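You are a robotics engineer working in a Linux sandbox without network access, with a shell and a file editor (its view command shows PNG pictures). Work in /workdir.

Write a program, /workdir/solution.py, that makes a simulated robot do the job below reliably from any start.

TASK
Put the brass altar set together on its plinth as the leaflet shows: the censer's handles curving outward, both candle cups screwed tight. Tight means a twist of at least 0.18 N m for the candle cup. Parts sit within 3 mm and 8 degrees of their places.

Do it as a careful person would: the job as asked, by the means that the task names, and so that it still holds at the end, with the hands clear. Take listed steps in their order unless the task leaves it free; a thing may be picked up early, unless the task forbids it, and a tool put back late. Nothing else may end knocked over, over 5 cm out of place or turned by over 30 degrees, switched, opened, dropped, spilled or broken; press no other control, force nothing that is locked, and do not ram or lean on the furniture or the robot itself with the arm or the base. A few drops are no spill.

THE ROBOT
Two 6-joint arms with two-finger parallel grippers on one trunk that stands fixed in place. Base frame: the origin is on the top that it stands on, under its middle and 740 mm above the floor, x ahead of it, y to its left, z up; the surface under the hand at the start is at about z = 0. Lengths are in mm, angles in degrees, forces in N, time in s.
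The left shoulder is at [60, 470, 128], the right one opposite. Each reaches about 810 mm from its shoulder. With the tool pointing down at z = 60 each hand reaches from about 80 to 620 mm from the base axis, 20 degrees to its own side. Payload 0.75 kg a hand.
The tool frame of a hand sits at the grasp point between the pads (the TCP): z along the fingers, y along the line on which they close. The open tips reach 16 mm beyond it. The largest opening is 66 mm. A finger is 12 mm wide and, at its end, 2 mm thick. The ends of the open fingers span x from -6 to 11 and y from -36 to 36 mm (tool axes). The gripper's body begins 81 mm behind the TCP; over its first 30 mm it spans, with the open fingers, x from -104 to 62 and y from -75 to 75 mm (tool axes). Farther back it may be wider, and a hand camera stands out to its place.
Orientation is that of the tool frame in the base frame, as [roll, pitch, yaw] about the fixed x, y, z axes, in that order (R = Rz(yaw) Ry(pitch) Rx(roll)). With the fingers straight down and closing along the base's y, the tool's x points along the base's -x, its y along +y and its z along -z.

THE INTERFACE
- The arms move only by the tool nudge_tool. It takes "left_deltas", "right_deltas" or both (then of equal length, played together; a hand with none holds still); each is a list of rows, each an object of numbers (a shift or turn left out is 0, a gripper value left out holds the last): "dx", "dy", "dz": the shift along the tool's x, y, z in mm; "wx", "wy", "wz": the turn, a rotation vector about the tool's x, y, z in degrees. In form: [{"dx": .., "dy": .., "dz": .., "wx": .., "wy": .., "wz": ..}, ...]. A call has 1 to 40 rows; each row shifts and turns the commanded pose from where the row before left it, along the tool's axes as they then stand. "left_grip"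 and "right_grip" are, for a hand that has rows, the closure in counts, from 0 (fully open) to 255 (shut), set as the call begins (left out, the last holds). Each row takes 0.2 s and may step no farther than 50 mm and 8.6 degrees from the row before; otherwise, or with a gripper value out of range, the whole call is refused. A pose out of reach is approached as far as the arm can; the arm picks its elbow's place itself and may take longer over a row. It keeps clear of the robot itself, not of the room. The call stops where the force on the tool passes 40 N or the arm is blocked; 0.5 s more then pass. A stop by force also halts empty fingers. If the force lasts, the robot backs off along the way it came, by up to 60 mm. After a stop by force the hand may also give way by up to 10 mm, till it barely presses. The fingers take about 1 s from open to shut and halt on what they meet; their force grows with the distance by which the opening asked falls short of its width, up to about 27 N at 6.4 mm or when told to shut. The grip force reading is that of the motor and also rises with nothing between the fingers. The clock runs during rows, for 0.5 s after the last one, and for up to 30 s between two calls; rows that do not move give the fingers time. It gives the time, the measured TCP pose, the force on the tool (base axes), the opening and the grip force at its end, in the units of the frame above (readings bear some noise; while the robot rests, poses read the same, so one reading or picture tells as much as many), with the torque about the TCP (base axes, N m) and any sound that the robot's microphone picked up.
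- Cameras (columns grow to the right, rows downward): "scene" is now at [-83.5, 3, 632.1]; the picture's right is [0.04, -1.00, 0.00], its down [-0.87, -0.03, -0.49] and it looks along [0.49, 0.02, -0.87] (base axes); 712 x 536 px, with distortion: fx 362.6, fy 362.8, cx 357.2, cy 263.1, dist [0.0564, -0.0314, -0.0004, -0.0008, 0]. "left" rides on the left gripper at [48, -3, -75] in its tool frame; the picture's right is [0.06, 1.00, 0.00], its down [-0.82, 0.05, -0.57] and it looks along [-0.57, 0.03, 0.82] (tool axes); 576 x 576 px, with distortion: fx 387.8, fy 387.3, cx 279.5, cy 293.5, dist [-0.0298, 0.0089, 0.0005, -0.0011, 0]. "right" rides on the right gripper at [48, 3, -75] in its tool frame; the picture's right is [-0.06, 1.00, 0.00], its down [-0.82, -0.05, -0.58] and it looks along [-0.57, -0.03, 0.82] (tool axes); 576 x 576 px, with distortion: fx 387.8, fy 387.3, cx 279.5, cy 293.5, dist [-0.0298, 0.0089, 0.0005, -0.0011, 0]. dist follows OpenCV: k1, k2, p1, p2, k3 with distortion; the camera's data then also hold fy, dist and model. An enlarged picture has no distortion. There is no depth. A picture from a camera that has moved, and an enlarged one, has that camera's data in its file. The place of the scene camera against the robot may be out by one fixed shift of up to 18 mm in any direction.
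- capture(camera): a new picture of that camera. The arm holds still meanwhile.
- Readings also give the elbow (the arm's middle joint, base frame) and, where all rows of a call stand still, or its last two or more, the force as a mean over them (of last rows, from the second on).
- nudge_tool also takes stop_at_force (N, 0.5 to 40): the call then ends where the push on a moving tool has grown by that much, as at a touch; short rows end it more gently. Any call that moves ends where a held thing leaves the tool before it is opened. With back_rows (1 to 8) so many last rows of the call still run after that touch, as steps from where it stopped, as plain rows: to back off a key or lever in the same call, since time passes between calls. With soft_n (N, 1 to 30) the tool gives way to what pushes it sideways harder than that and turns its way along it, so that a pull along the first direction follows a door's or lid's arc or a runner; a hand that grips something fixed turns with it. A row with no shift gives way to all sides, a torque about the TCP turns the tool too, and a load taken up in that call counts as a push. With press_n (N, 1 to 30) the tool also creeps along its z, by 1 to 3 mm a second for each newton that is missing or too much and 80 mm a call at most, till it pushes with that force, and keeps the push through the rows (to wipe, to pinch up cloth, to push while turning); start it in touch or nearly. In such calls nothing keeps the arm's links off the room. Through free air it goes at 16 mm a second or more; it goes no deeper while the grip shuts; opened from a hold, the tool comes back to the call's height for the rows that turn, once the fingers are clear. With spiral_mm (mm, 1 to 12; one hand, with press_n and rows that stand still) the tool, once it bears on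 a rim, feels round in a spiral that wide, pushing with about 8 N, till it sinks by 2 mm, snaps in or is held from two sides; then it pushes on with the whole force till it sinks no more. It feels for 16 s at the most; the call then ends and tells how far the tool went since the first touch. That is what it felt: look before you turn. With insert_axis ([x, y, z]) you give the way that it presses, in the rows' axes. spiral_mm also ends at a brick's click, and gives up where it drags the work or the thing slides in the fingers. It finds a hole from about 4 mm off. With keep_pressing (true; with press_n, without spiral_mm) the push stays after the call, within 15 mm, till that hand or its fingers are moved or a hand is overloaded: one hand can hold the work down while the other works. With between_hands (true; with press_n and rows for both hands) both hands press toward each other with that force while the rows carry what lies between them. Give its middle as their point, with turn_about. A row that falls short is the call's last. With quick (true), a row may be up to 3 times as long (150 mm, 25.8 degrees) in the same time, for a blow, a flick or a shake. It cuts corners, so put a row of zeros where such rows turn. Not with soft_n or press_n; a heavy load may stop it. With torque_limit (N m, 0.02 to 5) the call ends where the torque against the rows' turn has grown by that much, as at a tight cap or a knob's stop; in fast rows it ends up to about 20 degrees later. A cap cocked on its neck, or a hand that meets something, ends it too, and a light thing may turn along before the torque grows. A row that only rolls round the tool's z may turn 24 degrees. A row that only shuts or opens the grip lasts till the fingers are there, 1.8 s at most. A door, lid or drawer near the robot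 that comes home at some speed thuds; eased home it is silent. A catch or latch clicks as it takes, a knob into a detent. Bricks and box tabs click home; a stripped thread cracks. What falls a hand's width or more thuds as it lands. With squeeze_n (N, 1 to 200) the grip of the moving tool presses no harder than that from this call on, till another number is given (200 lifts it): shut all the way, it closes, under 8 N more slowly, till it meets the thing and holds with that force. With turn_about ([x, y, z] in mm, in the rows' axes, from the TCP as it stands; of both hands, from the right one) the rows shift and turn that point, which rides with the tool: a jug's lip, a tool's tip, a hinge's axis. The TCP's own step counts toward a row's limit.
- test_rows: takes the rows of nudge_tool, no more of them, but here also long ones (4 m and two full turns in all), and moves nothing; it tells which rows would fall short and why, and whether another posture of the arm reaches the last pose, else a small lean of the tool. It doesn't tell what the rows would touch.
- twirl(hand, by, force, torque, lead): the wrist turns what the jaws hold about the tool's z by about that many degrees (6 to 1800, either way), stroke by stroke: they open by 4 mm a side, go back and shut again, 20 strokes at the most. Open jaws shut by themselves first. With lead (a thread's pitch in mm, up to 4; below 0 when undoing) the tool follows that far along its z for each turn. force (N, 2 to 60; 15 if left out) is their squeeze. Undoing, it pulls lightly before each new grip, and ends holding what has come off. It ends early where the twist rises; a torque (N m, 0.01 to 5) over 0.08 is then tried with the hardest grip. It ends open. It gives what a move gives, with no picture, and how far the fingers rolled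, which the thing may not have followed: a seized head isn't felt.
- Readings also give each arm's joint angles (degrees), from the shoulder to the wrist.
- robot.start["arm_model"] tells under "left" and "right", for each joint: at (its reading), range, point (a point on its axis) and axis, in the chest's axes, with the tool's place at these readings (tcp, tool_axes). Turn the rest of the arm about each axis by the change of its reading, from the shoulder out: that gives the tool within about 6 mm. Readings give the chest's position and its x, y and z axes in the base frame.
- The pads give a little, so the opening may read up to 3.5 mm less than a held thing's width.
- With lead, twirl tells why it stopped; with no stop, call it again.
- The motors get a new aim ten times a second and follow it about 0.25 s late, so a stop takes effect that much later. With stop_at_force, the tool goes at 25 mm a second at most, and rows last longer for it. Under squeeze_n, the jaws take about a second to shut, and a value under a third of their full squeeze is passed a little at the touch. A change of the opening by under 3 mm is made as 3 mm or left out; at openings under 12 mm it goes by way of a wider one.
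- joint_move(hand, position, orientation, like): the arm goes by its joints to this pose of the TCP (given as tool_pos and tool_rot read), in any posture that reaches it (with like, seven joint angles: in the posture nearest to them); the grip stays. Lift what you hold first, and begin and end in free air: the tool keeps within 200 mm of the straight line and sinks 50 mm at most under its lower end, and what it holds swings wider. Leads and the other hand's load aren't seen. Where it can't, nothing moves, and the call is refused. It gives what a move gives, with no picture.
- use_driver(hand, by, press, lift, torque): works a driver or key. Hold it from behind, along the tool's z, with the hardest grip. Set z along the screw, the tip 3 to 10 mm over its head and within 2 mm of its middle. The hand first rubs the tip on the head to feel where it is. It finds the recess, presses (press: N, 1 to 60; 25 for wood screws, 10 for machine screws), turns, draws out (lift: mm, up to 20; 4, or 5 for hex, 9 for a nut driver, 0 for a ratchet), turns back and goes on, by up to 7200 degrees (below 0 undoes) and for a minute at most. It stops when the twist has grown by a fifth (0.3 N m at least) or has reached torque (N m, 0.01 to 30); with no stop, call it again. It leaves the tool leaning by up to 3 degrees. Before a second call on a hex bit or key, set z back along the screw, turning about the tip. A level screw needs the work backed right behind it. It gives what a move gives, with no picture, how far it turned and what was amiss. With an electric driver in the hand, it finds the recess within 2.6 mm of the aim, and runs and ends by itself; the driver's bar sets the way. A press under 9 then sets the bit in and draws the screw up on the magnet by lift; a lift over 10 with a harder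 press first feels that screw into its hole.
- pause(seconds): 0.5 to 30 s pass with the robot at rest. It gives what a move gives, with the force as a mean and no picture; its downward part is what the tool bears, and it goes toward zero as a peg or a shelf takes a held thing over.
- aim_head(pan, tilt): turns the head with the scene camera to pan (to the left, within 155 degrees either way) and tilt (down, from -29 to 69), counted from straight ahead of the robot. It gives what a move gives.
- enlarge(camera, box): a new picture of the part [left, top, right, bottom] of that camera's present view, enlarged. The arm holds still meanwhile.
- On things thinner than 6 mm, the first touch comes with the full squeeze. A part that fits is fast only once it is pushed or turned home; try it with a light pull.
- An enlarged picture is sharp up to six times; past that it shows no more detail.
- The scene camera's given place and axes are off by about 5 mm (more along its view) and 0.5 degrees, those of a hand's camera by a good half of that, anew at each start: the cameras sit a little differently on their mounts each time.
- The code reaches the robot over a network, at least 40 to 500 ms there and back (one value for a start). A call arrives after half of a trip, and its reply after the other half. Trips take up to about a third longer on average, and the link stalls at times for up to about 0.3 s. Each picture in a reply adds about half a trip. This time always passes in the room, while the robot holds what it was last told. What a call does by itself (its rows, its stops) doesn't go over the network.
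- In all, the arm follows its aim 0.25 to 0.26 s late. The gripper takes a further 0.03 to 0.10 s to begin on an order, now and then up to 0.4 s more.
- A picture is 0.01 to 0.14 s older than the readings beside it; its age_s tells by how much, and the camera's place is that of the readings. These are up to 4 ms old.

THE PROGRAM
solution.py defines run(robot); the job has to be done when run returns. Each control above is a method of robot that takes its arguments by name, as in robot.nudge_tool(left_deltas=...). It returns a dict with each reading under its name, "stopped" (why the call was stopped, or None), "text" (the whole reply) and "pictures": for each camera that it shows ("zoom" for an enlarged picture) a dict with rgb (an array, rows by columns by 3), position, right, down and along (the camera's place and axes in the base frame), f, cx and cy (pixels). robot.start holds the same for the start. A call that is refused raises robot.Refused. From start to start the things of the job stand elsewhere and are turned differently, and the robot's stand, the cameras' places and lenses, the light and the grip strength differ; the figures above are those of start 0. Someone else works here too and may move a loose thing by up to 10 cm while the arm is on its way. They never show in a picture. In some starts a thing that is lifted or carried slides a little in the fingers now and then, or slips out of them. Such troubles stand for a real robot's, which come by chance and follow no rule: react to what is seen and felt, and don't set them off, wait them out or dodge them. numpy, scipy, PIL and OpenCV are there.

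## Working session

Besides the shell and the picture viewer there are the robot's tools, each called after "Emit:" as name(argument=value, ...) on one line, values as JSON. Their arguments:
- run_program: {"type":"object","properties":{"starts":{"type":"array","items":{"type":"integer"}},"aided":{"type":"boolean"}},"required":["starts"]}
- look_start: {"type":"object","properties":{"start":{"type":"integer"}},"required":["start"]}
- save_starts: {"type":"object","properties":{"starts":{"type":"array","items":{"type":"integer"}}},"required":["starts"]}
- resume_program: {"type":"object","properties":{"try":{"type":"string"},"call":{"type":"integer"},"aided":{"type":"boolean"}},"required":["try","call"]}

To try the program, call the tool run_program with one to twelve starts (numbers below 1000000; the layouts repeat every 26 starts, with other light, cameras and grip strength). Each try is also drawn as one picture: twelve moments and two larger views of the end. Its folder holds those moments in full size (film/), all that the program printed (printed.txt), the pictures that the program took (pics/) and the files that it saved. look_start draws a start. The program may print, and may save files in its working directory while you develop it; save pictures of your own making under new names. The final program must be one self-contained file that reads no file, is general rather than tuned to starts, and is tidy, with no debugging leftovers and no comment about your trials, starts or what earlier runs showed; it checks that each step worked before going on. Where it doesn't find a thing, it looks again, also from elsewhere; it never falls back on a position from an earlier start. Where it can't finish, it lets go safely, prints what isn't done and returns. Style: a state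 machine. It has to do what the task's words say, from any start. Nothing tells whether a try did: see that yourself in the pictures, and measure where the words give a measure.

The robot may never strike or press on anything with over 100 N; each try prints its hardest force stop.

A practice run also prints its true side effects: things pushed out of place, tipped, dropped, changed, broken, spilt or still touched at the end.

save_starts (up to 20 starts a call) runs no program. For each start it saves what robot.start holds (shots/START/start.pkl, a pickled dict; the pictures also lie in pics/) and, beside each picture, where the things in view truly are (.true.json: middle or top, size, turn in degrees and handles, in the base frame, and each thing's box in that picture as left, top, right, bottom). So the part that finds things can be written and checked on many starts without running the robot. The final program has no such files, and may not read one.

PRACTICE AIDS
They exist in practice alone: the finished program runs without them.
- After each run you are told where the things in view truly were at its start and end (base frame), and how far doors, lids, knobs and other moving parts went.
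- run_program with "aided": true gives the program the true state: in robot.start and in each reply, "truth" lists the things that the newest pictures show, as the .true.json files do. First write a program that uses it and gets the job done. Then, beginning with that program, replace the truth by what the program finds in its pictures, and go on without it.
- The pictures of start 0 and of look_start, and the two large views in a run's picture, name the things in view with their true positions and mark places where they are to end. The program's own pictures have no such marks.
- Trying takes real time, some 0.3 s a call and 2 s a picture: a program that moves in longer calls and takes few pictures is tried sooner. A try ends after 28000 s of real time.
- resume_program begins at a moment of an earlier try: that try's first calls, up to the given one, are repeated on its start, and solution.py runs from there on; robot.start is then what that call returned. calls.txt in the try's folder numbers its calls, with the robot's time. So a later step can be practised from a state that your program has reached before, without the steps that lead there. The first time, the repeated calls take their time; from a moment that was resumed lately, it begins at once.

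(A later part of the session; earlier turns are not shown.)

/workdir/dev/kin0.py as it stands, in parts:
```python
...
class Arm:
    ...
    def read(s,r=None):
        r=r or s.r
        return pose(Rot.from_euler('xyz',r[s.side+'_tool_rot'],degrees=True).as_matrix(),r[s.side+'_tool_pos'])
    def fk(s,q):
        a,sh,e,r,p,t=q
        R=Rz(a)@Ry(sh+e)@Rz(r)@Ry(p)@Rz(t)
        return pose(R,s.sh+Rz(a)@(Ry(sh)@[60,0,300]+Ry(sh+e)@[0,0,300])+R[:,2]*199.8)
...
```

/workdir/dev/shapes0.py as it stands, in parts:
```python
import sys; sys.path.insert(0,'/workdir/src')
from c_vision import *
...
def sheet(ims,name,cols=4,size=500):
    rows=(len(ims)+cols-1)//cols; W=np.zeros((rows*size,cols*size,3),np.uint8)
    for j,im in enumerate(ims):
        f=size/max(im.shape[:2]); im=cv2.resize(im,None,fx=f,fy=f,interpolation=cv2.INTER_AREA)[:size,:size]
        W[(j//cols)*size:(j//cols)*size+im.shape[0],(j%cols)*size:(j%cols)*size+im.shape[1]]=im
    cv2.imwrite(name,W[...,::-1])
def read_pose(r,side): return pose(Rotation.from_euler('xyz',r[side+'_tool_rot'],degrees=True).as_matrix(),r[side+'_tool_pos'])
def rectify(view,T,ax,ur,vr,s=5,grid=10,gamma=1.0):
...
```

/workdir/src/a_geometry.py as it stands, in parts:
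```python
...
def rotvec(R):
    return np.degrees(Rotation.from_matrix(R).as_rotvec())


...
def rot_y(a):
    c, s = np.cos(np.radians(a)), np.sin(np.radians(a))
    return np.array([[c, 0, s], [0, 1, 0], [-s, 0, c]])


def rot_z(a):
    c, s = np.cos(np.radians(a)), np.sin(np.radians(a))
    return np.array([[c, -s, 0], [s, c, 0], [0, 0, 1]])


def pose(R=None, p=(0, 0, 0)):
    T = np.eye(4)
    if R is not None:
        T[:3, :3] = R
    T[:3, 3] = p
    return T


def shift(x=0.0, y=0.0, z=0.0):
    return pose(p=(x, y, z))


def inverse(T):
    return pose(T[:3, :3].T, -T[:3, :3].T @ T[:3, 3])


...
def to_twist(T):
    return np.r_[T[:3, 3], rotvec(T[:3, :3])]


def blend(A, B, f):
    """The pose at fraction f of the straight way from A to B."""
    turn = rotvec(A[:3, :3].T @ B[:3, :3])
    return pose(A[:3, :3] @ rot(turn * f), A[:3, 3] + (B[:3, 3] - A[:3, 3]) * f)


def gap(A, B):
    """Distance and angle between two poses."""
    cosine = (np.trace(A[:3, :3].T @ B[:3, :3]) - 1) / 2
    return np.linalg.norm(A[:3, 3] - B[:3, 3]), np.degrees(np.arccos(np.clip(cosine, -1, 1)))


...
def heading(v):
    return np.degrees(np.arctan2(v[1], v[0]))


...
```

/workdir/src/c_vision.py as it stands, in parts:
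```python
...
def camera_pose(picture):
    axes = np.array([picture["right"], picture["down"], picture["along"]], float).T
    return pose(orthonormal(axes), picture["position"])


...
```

```bash
cd /workdir; cat > dev/t11.py <<'E'
import pickle,numpy as np,sys
sys.path.insert(0,'/workdir/dev')
import kin0
from shapes0 import *
np.set_printoptions(precision=2,suppress=True,linewidth=220)
class R: start=pickle.load(open('/workdir/shots/2/start.pkl','rb'))
A={s:kin0.Arm(R,s) for s in('left','right')}
for st in(2,3,12):
    o=pickle.load(open(f'/workdir/runs/007_start{st}/out.pkl','rb')); E=[]
    for i in range(0,len(o),6):
        g=o[i:i+6]; side=g[0][0]; sg=A[side].sg
        Q=np.array([np.array(x[5][side+'_joint angles'])[[0,1,3,4,5,6]]*[sg,1,1,sg,1,sg] for x in g])
        L=np.array([x[3] for x in g])-Q
        for x,q in zip(g,Q):
            T=A[side].fk(q); Tr=A[side].read(x[5]); E.append(np.r_[Tr[:3,3]-T[:3,3],rotvec(Tr[:3,:3]@T[:3,:3].T),np.array(x[5]['chest position'])-[0,0,128]])
        if st!=12: print(st,g[0][0][0],g[0][1],g[0][4][1:3].round(0),'+',L[1],'d',np.abs(L[2]-L[1]).max().round(2),'-',L[4],'d',np.abs(L[5]-L[4]).max().round(2))
    E=np.array(E); print(E.mean(0),E.std(0))
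o6,log=pickle.load(open('/workdir/runs/006_start2/out.pkl','rb'))
for side in('left','right'):
  M=[];M2=[]
  for tag,sd,cmd,p,r in o6:
    if sd==side and tag[0] in 'hr':
        sg=A[side].sg; q=np.array(r[side+'_joint angles'])[[0,1,3,4,5,6]]*[sg,1,1,sg,1,sg]
        M.append(to_twist(inverse(read_pose(r,side))@camera_pose(p))); M2.append(to_twist(inverse(A[side].fk(q))@camera_pose(p)))
  print(np.mean(M,0),np.std(M,0),np.mean(M2,0),np.std(M2,0))
E
python dev/t11.py
```

```text
2 l 200 [-29. 125.] + [ 0.3   0.07 -0.65  0.2  -0.01  0.4 ] d 0.2 - [ 0.   -1.13  0.25 -0.2  -0.21 -0.2 ] d 0.2
2 l 300 [ -9. 108.] + [ 0.1  -0.1  -0.64  0.2   0.14  0.1 ] d 0.2 - [-0.2  -1.9   0.56 -0.3  -0.66 -0.2 ] d 0.4
2 l 400 [10. 86.] + [ 0.3  -0.29 -0.56  0.1   0.15  0.4 ] d 0.2 - [ 0.   -2.19  0.34 -0.4  -0.25 -0.3 ] d 0.3
2 l 500 [32. 53.] + [ 0.2  -0.57 -0.61  0.1   0.18  0.1 ] d 0.4 - [-0.2  -2.87  0.19  0.   -0.32 -0.4 ] d 0.3
2 l 590 [38. 42.] + [ 0.1  -0.82 -0.19  0.3  -0.09  0.  ] d 0.4 - [ 0.   -3.02  0.01 -0.3  -0.19  0.  ] d 0.3
2 l 680 [47. 33.] + [ 0.2  -0.74 -0.41  0.1  -0.15  0.1 ] d 0.3 - [-0.2  -3.24  0.19  0.1  -0.25 -0.3 ] d 0.3
2 l 420 [29. 61.] + [ 0.1  -0.88 -0.89  0.1   0.47 -0.  ] d 0.3 - [-0.2  -2.68  0.51 -0.1  -0.43 -0.3 ] d 0.2
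2 r 200 [-29. 125.] + [ 0.    0.17 -0.95  0.2   0.49  0.2 ] d 0.1 - [ 0.2  -1.23  0.35 -0.4  -0.31  0.2 ] d 0.1
2 r 300 [ -9. 108.] + [ 0.3   0.1  -0.84 -0.1   0.14  0.4 ] d 0.3 - [-0.2  -1.8   0.36 -0.2  -0.36 -0.2 ] d 0.2
2 r 400 [10. 87.] + [ 0.2  -0.39 -0.26  0.   -0.25  0.4 ] d 0.2 - [-0.1  -2.39  0.44 -0.3  -0.45 -0.2 ] d 0.1
2 r 500 [32. 53.] + [ 0.   -0.47 -0.61  0.1   0.18 -0.1 ] d 0.1 - [-0.1  -3.37  0.99 -0.3  -0.72 -0.3 ] d 0.8
2 r 590 [39. 42.] + [ 0.1  -0.92  0.11  0.3  -0.39  0.2 ] d 0.3 - [-0.1  -3.32  0.61  0.   -0.49 -0.1 ] d 0.3
2 r 680 [48. 32.] + [ 0.   -1.14  0.59  0.2  -0.85  0.  ] d 0.4 - [-0.1  -2.94 -0.51  0.    0.15 -0.1 ] d 0.3
2 r 420 [30. 60.] + [ 0.1  -0.98 -0.39  0.1   0.17  0.  ] d 0.2 - [-0.   -3.08  0.81 -0.3  -0.43  0.  ] d 0.3
[-0.42  0.02  0.21  0.   -0.02  0.01  0.1  -0.1   0.3 ] [0.19 0.25 0.36 0.05 0.07 0.06 0.   0.   0.  ]
3 l 200 [-29. 125.] + [ 0.1  -0.03 -0.65  0.2   0.19 -0.  ] d 0.3 - [ 0.1  -1.13  0.05 -0.2  -0.11  0.2 ] d 0.3
3 l 300 [ -9. 108.] + [ 0.3   0.   -0.64  0.    0.34  0.2 ] d 0.4 - [-0.1  -1.6   0.06 -0.1  -0.16 -0.1 ] d 0.3
3 l 400 [10. 86.] + [ 0.2  -0.09 -0.76  0.    0.45 -0.  ] d 0.6 - [ 0.   -2.09 -0.06 -0.3   0.05 -0.2 ] d 0.3
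3 l 500 [32. 53.] + [ 0.1  -0.47 -0.41 -0.1  -0.02  0.1 ] d 0.2 - [-0.2  -2.77 -0.01 -0.1  -0.02 -0.1 ] d 0.3
3 l 590 [38. 42.] + [ 0.1  -0.62 -0.29  0.4   0.01 -0.2 ] d 0.5 - [-0.1  -3.12  0.21 -0.2  -0.29 -0.3 ] d 0.2
3 l 680 [48. 31.] + [ 0.1  -0.64 -0.41  0.3   0.15 -0.2 ] d 1.1 - [-0.1  -3.54  0.39  0.1  -0.55 -0.3 ] d 0.6
3 l 420 [29. 61.] + [ 0.1  -0.68 -0.49  0.2   0.27 -0.2 ] d 0.3 - [-0.2  -2.88  0.61  0.   -0.63 -0.2 ] d 0.1
3 r 200 [-29. 125.] + [ 0.1   0.17 -0.85  0.2   0.29  0.  ] d 0.1 - [-0.3  -1.23  0.25  0.   -0.11 -0.1 ] d 0.3
3 r 300 [ -9. 108.] + [ 0.   -0.1  -0.74  0.2   0.34 -0.1 ] d 0.2 - [-0.2  -1.8   0.26 -0.3  -0.26 -0.3 ] d 0.2
3 r 400 [10. 86.] + [ 0.1  -0.09 -0.86  0.1   0.45  0.3 ] d 0.5 - [-0.2  -2.49  0.54 -0.1  -0.45 -0.1 ] d 0.1
3 r 500 [32. 53.] + [ 0.1  -0.47 -0.51  0.1   0.08 -0.  ] d 0.1 - [-0.1  -3.07  0.39 -0.3  -0.42 -0.2 ] d 0.3
3 r 590 [39. 42.] + [ 0.1  -0.82 -0.09  0.3  -0.39  0.1 ] d 0.2 - [-0.1  -3.22  0.41  0.1  -0.39 -0.1 ] d 0.4
3 r 680 [48. 32.] + [ 0.2  -0.64 -0.51  0.1  -0.05  0.2 ] d 0.4 - [-0.3  -3.84  0.79  0.2  -0.85 -0.1 ] d 0.4
3 r 420 [29. 61.] + [ 0.1  -0.88 -0.49  0.2   0.07  0.  ] d 0.2 - [-0.2  -3.18  0.91 -0.   -0.63 -0.1 ] d 0.3
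[-0.34  0.04  0.2   0.   -0.02  0.    0.    0.2   0.  ] [0.18 0.32 0.38 0.05 0.07 0.07 0.   0.   0.  ]
[-0.35 -0.01  0.12 -0.   -0.02 -0.    0.1  -0.2   0.  ] [0.23 0.29 0.35 0.05 0.06 0.06 0.   0.   0.  ]
[ 47.18  -2.83 -75.25 -28.09 -26.44  83.65] [0.37 0.27 0.19 0.05 0.05 0.04] [ 47.44  -2.89 -75.37 -28.13 -26.46  83.6 ] [0.21 0.25 0.3  0.06 0.05 0.05]
[ 47.4    2.91 -74.99 -26.87 -28.54  90.22] [0.63 0.64 0.25 0.04 0.04 0.03] [ 47.35   3.09 -75.05 -26.89 -28.6   90.26] [0.82 0.74 0.36 0.05 0.05 0.04]
```

```bash
cd /workdir; sed -n 8,12p runs/007_start2/calls.txt | cut -c1-400; python - <<'E'
import pickle,numpy as np,sys
sys.path.insert(0,'/workdir/dev')
from shapes0 import *
from scipy.optimize import least_squares
np.set_printoptions(precision=2,suppress=True,linewidth=220)
s=pickle.load(open('shots/2/start.pkl','rb')); print(s['arm_model']['left'])
for st in(2,3,12):
  o=pickle.load(open(f'/workdir/runs/007_start{st}/out.pkl','rb'))
  R=[x[5] for x in o]
  if st==2: R+=[x[2] for x in pickle.load(open('/workdir/runs/006_start2/out.pkl','rb'))[1]]
  for side,sg in(('left',-1),('right',1)):
    Q=np.array([np.array(r[side+'_joint angles'])[[0,1,3,4,5,6]]*[sg,1,1,sg,1,sg] for r in R]); Pp=np.array([r[side+'_tool_pos'] for r in R])
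    def f(x):
        o=[]
        for (a,s,e,r,p,t),pp in zip(Q,Pp):
            Rr=rot_z(a)@rot_y(s+e)@rot_z(r)@rot_y(p)
            o.append(x[:3]+rot_z(a)@(rot_y(s)@[x[3],0,x[4]]+rot_y(s+e)@[0,0,x[5]])+Rr[:,2]*x[6]-pp)
        return np.r_[np.ravel(o),(x-x0)*.3]
    x0=np.array([60,-470*sg,128,60,300,300,199.8]); r=least_squares(f,x0); print(st,side,r.x,r.fun.std())
E
```

```text
8 10.9 s nudge_tool
9 12.7 s nudge_tool
10 14.0 s nudge_tool
11 15.1 s nudge_tool
12 20.1 s nudge_tool
{'at': [27.7, -11.34, 0.0, 81.72, -0.06, 110.16, 27.56], 'range': [[-175.0, 175.0], [-104.0, 70.0], [0.0, 0.0], [2.0, 178.0], [-175.0, 175.0], [-105.0, 126.0], [-175.0, 175.0]], 'point': [[60.0, 470.0, -48.0], [60.0, 470.0, 0.0], [60.0, 470.0, 0.0], [59.5, 470.3, 305.9], [226.3, 382.7, 373.1], [309.7, 338.9, 406.6], [308.8, 339.5, 301.9]], 'axis': [[0.0, 0.0, -1.0], [0.4648, 0.8854, 0.0], [0.0, 0.0, 0.0], [0.4648, 0.8854, 0.0], [-0.834, 0.4378, -0.3359], [0.4645, 0.8856, 0.001], [0.0077, -0.0052, 1.0]], 'slides': [False, False, False, False, False, False, False], 'tcp': [308.2, 340.0, 206.9], 'tool_axes': [[-1.0, 0.0011, 0.007], [0.0012, 1.0, 0.0052], [-0.007, 0.0052, -1.0]]}
2 left [ 59.96 470.08 128.11  59.64 299.89 300.06 199.68] 0.22952066593004655
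2 right [  59.96 -470.07  128.06   59.63  300.03  299.97  199.79] 0.20594485164364898
3 left [ 59.49 470.19 127.83  59.59 299.99 300.53 199.55] 0.22634153292218168
3 right [  60.13 -469.99  127.79   59.48  300.1   299.95  199.62] 0.21143277713244557
12 left [ 59.77 470.12 127.95  59.78 299.95 300.09 199.74] 0.23731786143614234
12 right [  60.32 -469.91  127.97   59.51  299.9   299.82  199.58] 0.20380509961088883
```

```bash
cd /workdir; cat > dev/arm1.py <<'E'
import sys; sys.path.insert(0,'/workdir/src')
from a_geometry import *
UPPER=np.array([59.55,0,300.]); FORE=300.; HAND=199.8
class Arm:
    def __init__(s,robot,side):
        s.robot,s.side=robot,side; s.sg=-1 if side=='left' else 1
        s.sh=np.array([60,-470*s.sg,128.]); s.take(robot.start); s.cmd=s.read; s.trim=np.zeros((2,6)); s.calls=0
    def take(s,r):
        s.r=r; s.read=pose(Rotation.from_euler('xyz',r[s.side+'_tool_rot'],degrees=True).as_matrix(),r[s.side+'_tool_pos']); s.q=s.ik(s.read)
    def fk(s,q):
        a,sh,e,r,p,t=q
        R=rot_z(a)@rot_y(sh+e)@rot_z(r)@rot_y(p)@rot_z(t)
        return pose(R,s.sh+rot_z(a)@(rot_y(sh)@UPPER+rot_y(sh+e)[:,2]*FORE)+R[:,2]*HAND)
    def ik(s,T):
        w=T[:3,3]-HAND*T[:3,2]-s.sh
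        a=heading(w); h=np.hypot(w[0],w[1]); L1=np.linalg.norm(UPPER)
        c=(w@w-L1*L1-FORE**2)/(2*L1*FORE)
        if abs(c)>0.999: return None
        b=np.arccos(c); up=np.arctan2(h,w[2])-np.arctan2(FORE*np.sin(b),L1+FORE*c)
        off=np.degrees(np.arctan2(UPPER[0],UPPER[2])); sh=np.degrees(up)-off; e=np.degrees(b)+off
        M=(rot_z(a)@rot_y(sh+e)).T@T[:3,:3]
        return np.array([a,sh,e,np.degrees(np.arctan2(M[1,2],M[0,2])),np.degrees(np.arccos(np.clip(M[2,2],-1,1))),np.degrees(np.arctan2(M[2,1],-M[2,0]))])
    def play(s,poses,**k):
        for i in range(0,len(poses),40):
            rows=[]
            for T in poses[i:i+40]:
                rows.append(dict(zip(('dx','dy','dz','wx','wy','wz'),map(float,to_twist(inverse(s.cmd)@T))))); s.cmd=T
            s.take(s.robot.nudge_tool(**{s.side+'_deltas':rows},**k)); s.calls+=1
            if s.r['stopped']: print('STOP',s.r['stopped']); s.cmd=s.read; break
    def sync(s,T):
        s.take(s.robot.joint_move(hand=s.side,position=list(map(float,T[:3,3])),orientation=list(map(float,Rotation.from_matrix(T[:3,:3]).as_euler('xyz',degrees=True))))); s.cmd=T
    def joint(s,T):
        q0,q1=s.ik(s.cmd),s.ik(T); n=2
        while True:
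            f=np.arange(n+1)/n; P=[s.fk(q0+(q1-q0)*x) for x in f]
            if all(gap(a,b)[0]<35 and gap(a,b)[1]<8 for a,b in zip(P,P[1:])): break
            n+=1
        s.play(P[1:]+P[-1:])
    def edges(s,q):
        w=(rot_y(q[1])@UPPER+rot_y(q[1]+q[2])[:,2]*FORE)[0]/400
        return np.array([[-.12,-2.1*w-.1,-.6,-.17,-.27,-.17],[.14,.55-.85*w,.3,.17,.2,.15]])+s.trim
    def glide(s,T,per=0.4,still=1,gain=.7,dead=.04,**k):
        q1=s.ik(T); dq=q1-s.q; d=np.sign(dq)*(np.abs(dq)>dead)
        lag0=s.ik(s.cmd)-s.q; E=s.edges(q1)
        lag=np.where(d>0,E[1],np.where(d<0,E[0],lag0))
        n=int(max(1,np.ceil(np.abs(dq).max()/per))); n=min(n,12); q0=s.q; T0=s.read
        P=[s.fk(s.ik(blend(T0,T,i/n))+lag) for i in range(1,n+1)]
        s.play(P+P[-1:]*still,**k)
        e=q1-s.q
        for j in range(6):
            if d[j]: s.trim[int(d[j]>0),j]+=gain*e[j]
        return d,dq,e
def tool(p,az,lean=0,roll=0): return pose(rot_z(az)@rot_y(180-lean)@rot_z(roll),p)
E
cat > solution.py <<'E'
import sys; sys.path.insert(0,'/workdir/dev')
from arm1 import *
import pickle
np.set_printoptions(precision=2,suppress=True,linewidth=200)
def run(robot):
    out=[]; a=Arm(robot,'right'); a.sync(tool([330,-470,260],0))
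    for per,still,gain in((.4,1,.7),(.15,2,.7),(.15,2,.4),(1.0,0,.7),(.4,4,.7)):
        for rad,lean,roll in((250,0,0),(400,0,90),(520,0,0),(600,25,0)):
            az=-8; T=tool(a.sh*[1,1,0]+rot_z(az)@[rad,0,180],az,lean,roll)
            a.joint(shift(z=30)@T); a.sync(shift(z=30)@T); a.trim*=0
            for z in(20,12,8,5,5,5,2,-2,-8,-15):
                G=shift(z=z)@T; d,dq,e=a.glide(G,per,still,gain)
                out.append((per,still,gain,rad,z,d,dq,e,a.read[:3,3]-G[:3,3],rotvec(a.read[:3,:3]@G[:3,:3].T),a.r))
    pickle.dump(out,open('out.pkl','wb'))
E
cat > dev/t12.py <<'E'
import pickle,numpy as np,sys
np.set_printoptions(precision=1,suppress=True,linewidth=220)
o=pickle.load(open(sys.argv[1]+'/out.pkl','rb'))
for i in range(0,len(o),10):
    g=o[i:i+10]; print(g[0][:4],'rad',np.array([x[8][0] for x in g]),'lat',np.array([x[8][1] for x in g]),'z',np.array([x[8][2] for x in g]))
E
```

```text
(no output)
```

Emit:
run_program(starts=[2])

```text
start 2: the program ran to its end; ended at 476 s after 241 calls; force stops 0; side effects: none; picture: runs/008_start2/film.png
truly, at the start (base frame, mm): altar plinth middle [420.0, 100.0, 15.0], turned -90.0 degrees; censer stand middle [227.0, 250.0, 19.0], turned 20.0 degrees; censer bowl middle [252.0, 11.0, 36.0], turned -97.0 degrees; censer lid middle [443.0, 525.0, 31.0], turned -176.0 degrees; censer handle middle [593.0, -200.0, 6.0], turned -56.0 degrees; candlestick foot middle [336.0, 421.0, 55.0], turned -103.0 degrees; candlestick stem middle [365.0, 346.0, 28.0], turned 128.0 degrees; drip dish middle [227.0, 376.0, 8.0], turned 13.0 degrees; censer handle middle [508.0, 13.0, 6.0], turned 157.0 degrees; candlestick foot middle [375.0, -245.0, 55.0], turned 3.0 degrees; candlestick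 stem middle [317.0, -165.0, 28.0], turned 120.0 degrees; drip dish middle [240.0, -343.0, 8.0], turned 48.0 degrees; candle cup middle [444.0, 328.0, 13.0], turned -166.0 degrees; candle cup middle [102.0, -160.0, 13.0], turned 144.0 degrees; handle block middle [465.0, -180.0, 12.0], turned -90.0 degrees
truly, at the end (base frame, mm): altar plinth middle [420.0, 100.0, 15.0], turned -90.0 degrees; censer stand middle [227.0, 250.0, 19.0], turned 20.0 degrees; censer bowl middle [252.0, 11.0, 36.0], turned -97.0 degrees; censer lid middle [443.0, 525.0, 31.0], turned -176.0 degrees; censer handle middle [593.0, -200.0, 6.0], turned -56.0 degrees; candlestick foot middle [336.0, 421.0, 55.0], turned -103.0 degrees; candlestick stem middle [365.0, 346.0, 28.0], turned 128.0 degrees; drip dish middle [227.0, 376.0, 8.0], turned 13.0 degrees; censer handle middle [508.0, 13.0, 6.0], turned 157.0 degrees; candlestick foot middle [375.0, -245.0, 55.0], turned 3.0 degrees; candlestick stem middle [317.0, -165.0, 28.0], turned 120.0 degrees; drip dish middle [240.0, -343.0, 8.0], turned 48.0 degrees; candle cup middle [444.0, 328.0, 13.0], turned -166.0 degrees; candle cup middle [102.0, -160.0, 13.0], turned 144.0 degrees; handle block middle [465.0, -180.0, 12.0], turned -90.0 degrees
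```

```bash
cd /workdir; python dev/t12.py runs/008_start2
```

```text
(0.4, 1, 0.7, 250) rad [-0.5 -0.2 -1.   0.3  0.1 -1.2  0.5  0.   0.6  0.1] lat [ 0.9 -1.4 -0.1  0.4  0.3 -0.4  0.7  0.8 -0.1  0.2] z [-0.9 -0.5 -1.1  0.1 -0.4 -0.3  1.   0.6 -2.   0.5]
(0.4, 1, 0.7, 400) rad [-1.3  0.2  0.1  0.1  0.2  0.6 -0.1 -0.4 -0.5  0.2] lat [-0.   0.2  0.1 -0.5  0.4  0.7 -0.4 -0.8 -0.7 -0.6] z [ 0.3  1.3  0.2 -0.5 -0.5 -0.7  0.   0.   0.2  0.1]
(0.4, 1, 0.7, 520) rad [-0.8 -0.6  0.8  0.5 -1.9  0.3 -0.4  0.4 -0.1  0.7] lat [-0.7  1.2  0.5  0.6 -0.7 -0.2  0.1 -0.2 -0.2 -0.3] z [ 0.   0.1 -0.2  0.2 -0.7 -0.3 -0.8  3.2  1.   0.2]
(0.4, 1, 0.7, 600) rad [-0.7 -0.2  0.1 -0.1  1.  -0.2 -0.5  0.3  0.2  0. ] lat [ 0.4  0.4  0.3  0.3 -0.8  1.3 -0.4 -0.6  1.1  0.1] z [-2.3  0.4  0.9 -0.8  3.1  2.3 -0.7 -4.7 -1.9  0.7]
(0.15, 2, 0.7, 250) rad [-0.4 -0.4 -0.5 -0.3  0.1  0.  -0.4  0.   0.1  0.2] lat [ 1.   0.6  0.5  0.2  0.3  0.3 -0.3 -0.3 -0.7 -0.2] z [-0.9 -0.3 -1.1  0.7  0.1 -0.2  0.5  0.8  0.1 -0.7]
(0.15, 2, 0.7, 400) rad [-0.4 -0.7 -0.2 -0.2 -0.5 -0.3 -0.2  0.1 -0.5  0.2] lat [ 0.5  0.1  0.1 -0.   1.1  1.2 -0.1 -0.2 -0.8  0.6] z [ 0.6 -0.4  0.8 -0.3 -0.9 -0.7 -0.2 -1.  -0.5  0.1]
(0.15, 2, 0.7, 520) rad [-0.4 -0.1 -0.3 -0.8 -0.8 -0.9  1.3  0.6 -0.2  0.1] lat [-0.2 -0.   0.3  0.4 -0.3  0.7 -0.3 -0.9  0.1  0.1] z [-0.9  0.6  0.5 -5.4 -0.7  0.   4.3  0.2  1.3  1.5]
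(0.15, 2, 0.7, 600) rad [-0.7  0.1 -0.1  0.1 -1.1 -1.1  1.6  0.6 -0.5 -0.3] lat [ 0.5  0.6  0.2  0.2 -0.3 -0.3  0.2  0.6 -1.2  1.5] z [-1.9 -2.5 -2.5 -0.4 -0.6  0.7  2.3  0.7 -0.4 -1.3]
(0.15, 2, 0.4, 250) rad [ 0.   0.7 -0.4 -0.4 -0.7  0.2  0.4 -0.4  0.6 -0.6] lat [ 0.2 -1.6  0.4 -0.4 -0.9 -0.   0.5 -0.8 -0.3  0.6] z [-0.5  0.1 -0.4  0.2 -0.5  0.2  0.6 -1.   0.7 -0.3]
(0.15, 2, 0.4, 400) rad [-1.7  0.3  0.1  0.2  0.3  0.8  0.3  1.   0.1  0.3] lat [ 0.2 -0.6  0.2 -0.1  0.2 -0.9  0.6  0.9 -0.3 -0.1] z [ 0.8  1.2  1.4  0.6 -2.3 -1.3  0.8  0.   1.5 -0.4]
(0.15, 2, 0.4, 520) rad [-0.4 -0.5 -1.3  1.1  0.7 -1.  -1.  -1.5 -0.3 -0.3] lat [-0.4 -0.3 -0.1 -0.5 -0.2 -1.2 -0.3  1.8  0.6 -1.3] z [-0.5  2.  -0.7  1.8  1.3 -0.7 -0.8  0.4 -1.4 -0.3]
(0.15, 2, 0.4, 600) rad [-1.1  0.4  0.5 -0.2 -0.2  0.6  0.4  0.3 -0.6  0.1] lat [-0.3  1.3 -0.2 -0.2  0.1 -0.5  0.7 -0.1 -0.2  0.1] z [-1.9  0.9  0.2 -0.8  0.8 -0.7 -0.1 -0.1  0.5 -1.9]
(1.0, 0, 0.7, 250) rad [ 0.  -0.8 -0.5  0.1 -0.3 -1.  -0.3  0.3 -0.2  0.6] lat [ 0.6 -1.1  0.4  0.9  0.4 -0.4 -0.3  1.2 -1.1 -0.2] z [-0.9  0.5  0.3 -0.3 -0.4 -0.7 -0.7 -0.1  1.1  0. ]
(1.0, 0, 0.7, 400) rad [-0.8 -0.5 -0.4 -0.5 -0.1 -1.3  0.6  0.5  0.2  0.8] lat [-0.4 -0.1 -0.2  0.6  0.9  0.2 -0.  -0.2  0.1  0.2] z [ 0.2  0.5  1.4  0.3 -0.9 -0.1 -0.9 -0.2 -0.3  0.3]
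(1.0, 0, 0.7, 520) rad [-0.6  0.7  0.2  0.4 -0.7 -0.7  0.1 -0.2  0.5 -0.2] lat [ 1.   0.8  0.4 -1.3  0.3  0.7 -0.4 -0.5 -0.4  0.3] z [-0.3 -0.4  2.6 -0.7 -2.3  0.5  1.8 -1.3 -0.6  0.1]
(1.0, 0, 0.7, 600) rad [-0.7 -0.6 -0.2 -0.5 -0.4 -0.3  0.5  0.7  0.5 -1. ] lat [ 0.2 -1.4  0.3  0.5  0.5  0.6  0.5 -0.1 -0.7 -0.1] z [-1.9 -1.  -1.   0.2  0.2 -0.1  2.9  0.4  2.1  0.3]
(0.4, 4, 0.7, 250) rad [-0.6 -0.4  0.   0.  -0.8  0.   0.  -0.2  0.  -0.3] lat [ 0.5 -1.1  0.4 -0.5 -0.8 -0.7 -0.6  0.3  0.5 -0.2] z [-0.6  0.3 -0.8 -0.3 -0.2  0.  -0.6 -0.2 -0.1 -0.8]
(0.4, 4, 0.7, 400) rad [-0.8 -0.6  0.7 -0.  -0.2 -0.3 -0.  -0.6 -0.3 -0. ] lat [ 1.  -1.4  2.1  0.2  0.1 -0.8 -0.9 -0.5  0.6  0.3] z [ 0.   1.5 -2.6  0.4  0.5 -1.  -0.3  0.4  2.   0.7]
(0.4, 4, 0.7, 520) rad [-0.5  0.2  0.4 -0.6 -0.7  0.7  0.6 -0.  -0.7 -0.1] lat [-0.6  0.5  0.4 -0.4 -0.4 -0.2  0.6  1.1  1.  -0.3] z [-0.1  2.4 -2.1  0.8  0.3 -1.   1.9 -3.   0.6 -1.3]
(0.4, 4, 0.7, 600) rad [-1.  -0.2  0.2 -0.5 -0.6  2.  -1.8 -1.8  0.5  0.1] lat [ 0.1  1.   0.3 -0.9 -0.2  0.1  0.1 -0.4 -0.1  0. ] z [-2.6  0.9  0.  -1.6  0.8  0.8 -4.7  0.3  2.9 -0.1]
```

```bash
cd /workdir; cat > dev/t13.py <<'E'
import pickle,numpy as np,sys
from arm1 import *
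np.set_printoptions(precision=2,suppress=True,linewidth=220)
o=pickle.load(open('/workdir/runs/008_start2/out.pkl','rb'))
class R: start=pickle.load(open('/workdir/shots/2/start.pkl','rb'))
a=Arm(R,'right'); Q=[]
for x in o: a.take(x[10]); Q.append(a.q)
Q=np.array(Q)
for j in(1,2,4):
    f=np.arange(4,25,.002); P=np.abs(np.exp(2j*np.pi*f[:,None]*Q[:,j]).mean(1)); print(j,1/f[P.argmax()],P.max())
for x,q in list(zip(o,Q))[50:70]: print(x[3],x[4],'dq',x[6],'e',x[7],'xyz',x[8])
E_=np.array([x[7] for x in o]); D=np.array([x[5] for x in o]); DQ=np.array([x[6] for x in o])
for j in range(6):
    for nm,m in(('still',D[:,j]==0),('small',(D[:,j]!=0)&(np.abs(DQ[:,j])<.2)),('big',np.abs(DQ[:,j])>=.2)):
        print(j,nm,m.sum(),(E_[m,j]*np.where(D[m,j]==0,1,D[m,j])).mean().round(3),E_[m,j].std().round(3),end=' | ')
    print()
E
cd dev; python t13.py
```

```text
1 0.217202432667249 0.2136571638599246
2 0.0415800415800454 0.22902662304763355
4 0.04639079606606466 0.1867657384936485
400 20 dq [-0.03 -0.07  1.01 -0.1  -1.74  0.17] e [-0.01  0.17 -0.11 -0.1   0.04 -0.1 ] xyz [-0.41  0.47  0.6 ]
400 12 dq [-0.01  0.27  1.28 -0.1  -1.45 -0.1 ] e [-0.05  0.13 -0.25  0.1   0.12 -0.15] xyz [-0.71  0.07 -0.4 ]
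400 8 dq [-0.05  0.2   0.42  0.1  -0.62 -0.15] e [-0.06  0.06  0.08  0.1  -0.13 -0.17] xyz [-0.21  0.07  0.8 ]
400 5 dq [-0.06  0.11  0.58  0.1  -0.69 -0.17] e [-0.04  0.1  -0.19  0.1   0.19 -0.05] xyz [-0.21 -0.03 -0.3 ]
400 5 dq [-0.04  0.1  -0.19  0.1   0.19 -0.05] e [ 0.06  0.04 -0.23 -0.4   0.09  0.  ] xyz [-0.51  1.07 -0.9 ]
400 5 dq [ 0.06  0.04 -0.23 -0.4   0.09  0.  ] e [-0.06  0.01 -0.15 -0.2   0.04  0.06] xyz [-0.31  1.17 -0.7 ]
400 2 dq [-0.06  0.07  0.35 -0.2  -0.52  0.06] e [-0.08 -0.1   0.1   0.2  -0.2  -0.4 ] xyz [-0.21 -0.13 -0.2 ]
400 -2 dq [-0.08 -0.01  0.74  0.2  -0.94 -0.4 ] e [-0.07 -0.11 -0.04  0.2   0.05  0.  ] xyz [ 0.09 -0.23 -1.  ]
400 -8 dq [-0.07  0.04  0.91  0.2  -1.05  0.  ] e [ 0.03  0.13 -0.27  0.2   0.24  0.2 ] xyz [-0.51 -0.83 -0.5 ]
400 -15 dq [ 0.03  0.34  0.8   0.2  -1.04  0.2 ] e [ 0.07  0.05 -0.05 -0.3   0.1   0.12] xyz [0.19 0.57 0.1 ]
520 20 dq [ 0.05 -1.6   3.52 -0.11 -3.01 -0.08] e [ 0.07  0.1  -0.35 -0.1   0.15  0.25] xyz [-0.44 -0.23 -0.9 ]
520 12 dq [ 0.07 -0.52  2.31 -0.1  -1.89  0.25] e [ 0.04 -0.12  0.32 -0.1  -0.31  0.22] xyz [-0.14 -0.03  0.6 ]
520 8 dq [ 0.04 -0.37  1.55 -0.1  -1.28  0.22] e [-0.14  0.33 -0.49  0.31  0.35 -0.29] xyz [-0.34  0.27  0.5 ]
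520 5 dq [-0.14  0.16  0.4   0.31 -0.36 -0.29] e [-0.1   0.1  -1.23  0.2   0.72 -0.27] xyz [-0.84  0.37 -5.4 ]
520 5 dq [-0.1   0.1  -1.23  0.2   0.72 -0.27] e [ 0.05 -0.05 -0.05  0.   -0.2   0.25] xyz [-0.84 -0.33 -0.7 ]
520 5 dq [ 0.05 -0.05 -0.05  0.   -0.2   0.25] e [ 0.02 -0.01  0.01 -0.2  -0.31  0.18] xyz [-0.94  0.67  0.  ]
520 2 dq [ 0.02 -0.16  0.87 -0.2  -1.    0.18] e [-0.06 -0.2   1.17  0.2  -0.58 -0.13] xyz [ 1.26 -0.33  4.3 ]
520 -2 dq [-0.06 -0.38  2.27  0.2  -1.49 -0.13] e [ 0.17  0.22 -0.34 -0.2   0.53 -0.06] xyz [ 0.56 -0.93  0.2 ]
520 -8 dq [ 0.17 -0.01  1.22 -0.2  -0.8  -0.06] e [ 0.07  0.14  0.01 -0.2  -0.05 -0.05] xyz [-0.24  0.07  1.3 ]
520 -15 dq [ 0.07 -0.07  1.71 -0.2  -1.54 -0.05] e [ 0.07 -0.05  0.38 -0.2  -0.33 -0.05] xyz [0.06 0.07 1.5 ]
0 still 61 -0.009 0.078 | 0 small 124 -0.017 0.11 | 0 big 15 0.017 0.142 | 
1 still 28 -0.015 0.11 | 1 small 93 -0.017 0.121 | 1 big 79 0.027 0.175 | 
2 still 8 -0.04 0.092 | 2 small 28 0.034 0.192 | 2 big 164 -0.034 0.338 | 
3 still 36 0.002 0.102 | 3 small 108 -0.02 0.147 | 3 big 56 -0.031 0.187 | 
4 still 7 0.119 0.238 | 4 small 27 -0.132 0.328 | 4 big 166 0.002 0.274 | 
5 still 44 0.01 0.146 | 5 small 105 -0.037 0.176 | 5 big 51 -0.008 0.227 | 
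```

```bash
cd /workdir
cat > dev/t14.py <<'E'
from ba import *
from PIL import Image
o5,_=pickle.load(open('/workdir/runs/005_start2/out.pkl','rb'))
a=o5[1][3]['rgb']; b=o5[3][3]['rgb']; print(a.shape,b.shape)
c=np.array(Image.open('/workdir/runs/003_start2/pics/013_zoom.png'))
g=lambda im:(255*(im/255)**.6).astype(np.uint8)
sheet([g(o5[0][3]['rgb']),g(a),g(b),g(c)],'/tmp/x.png',2,760)
E
cd dev; python t14.py
```

```text
(576, 576, 3) (576, 576, 3)
```

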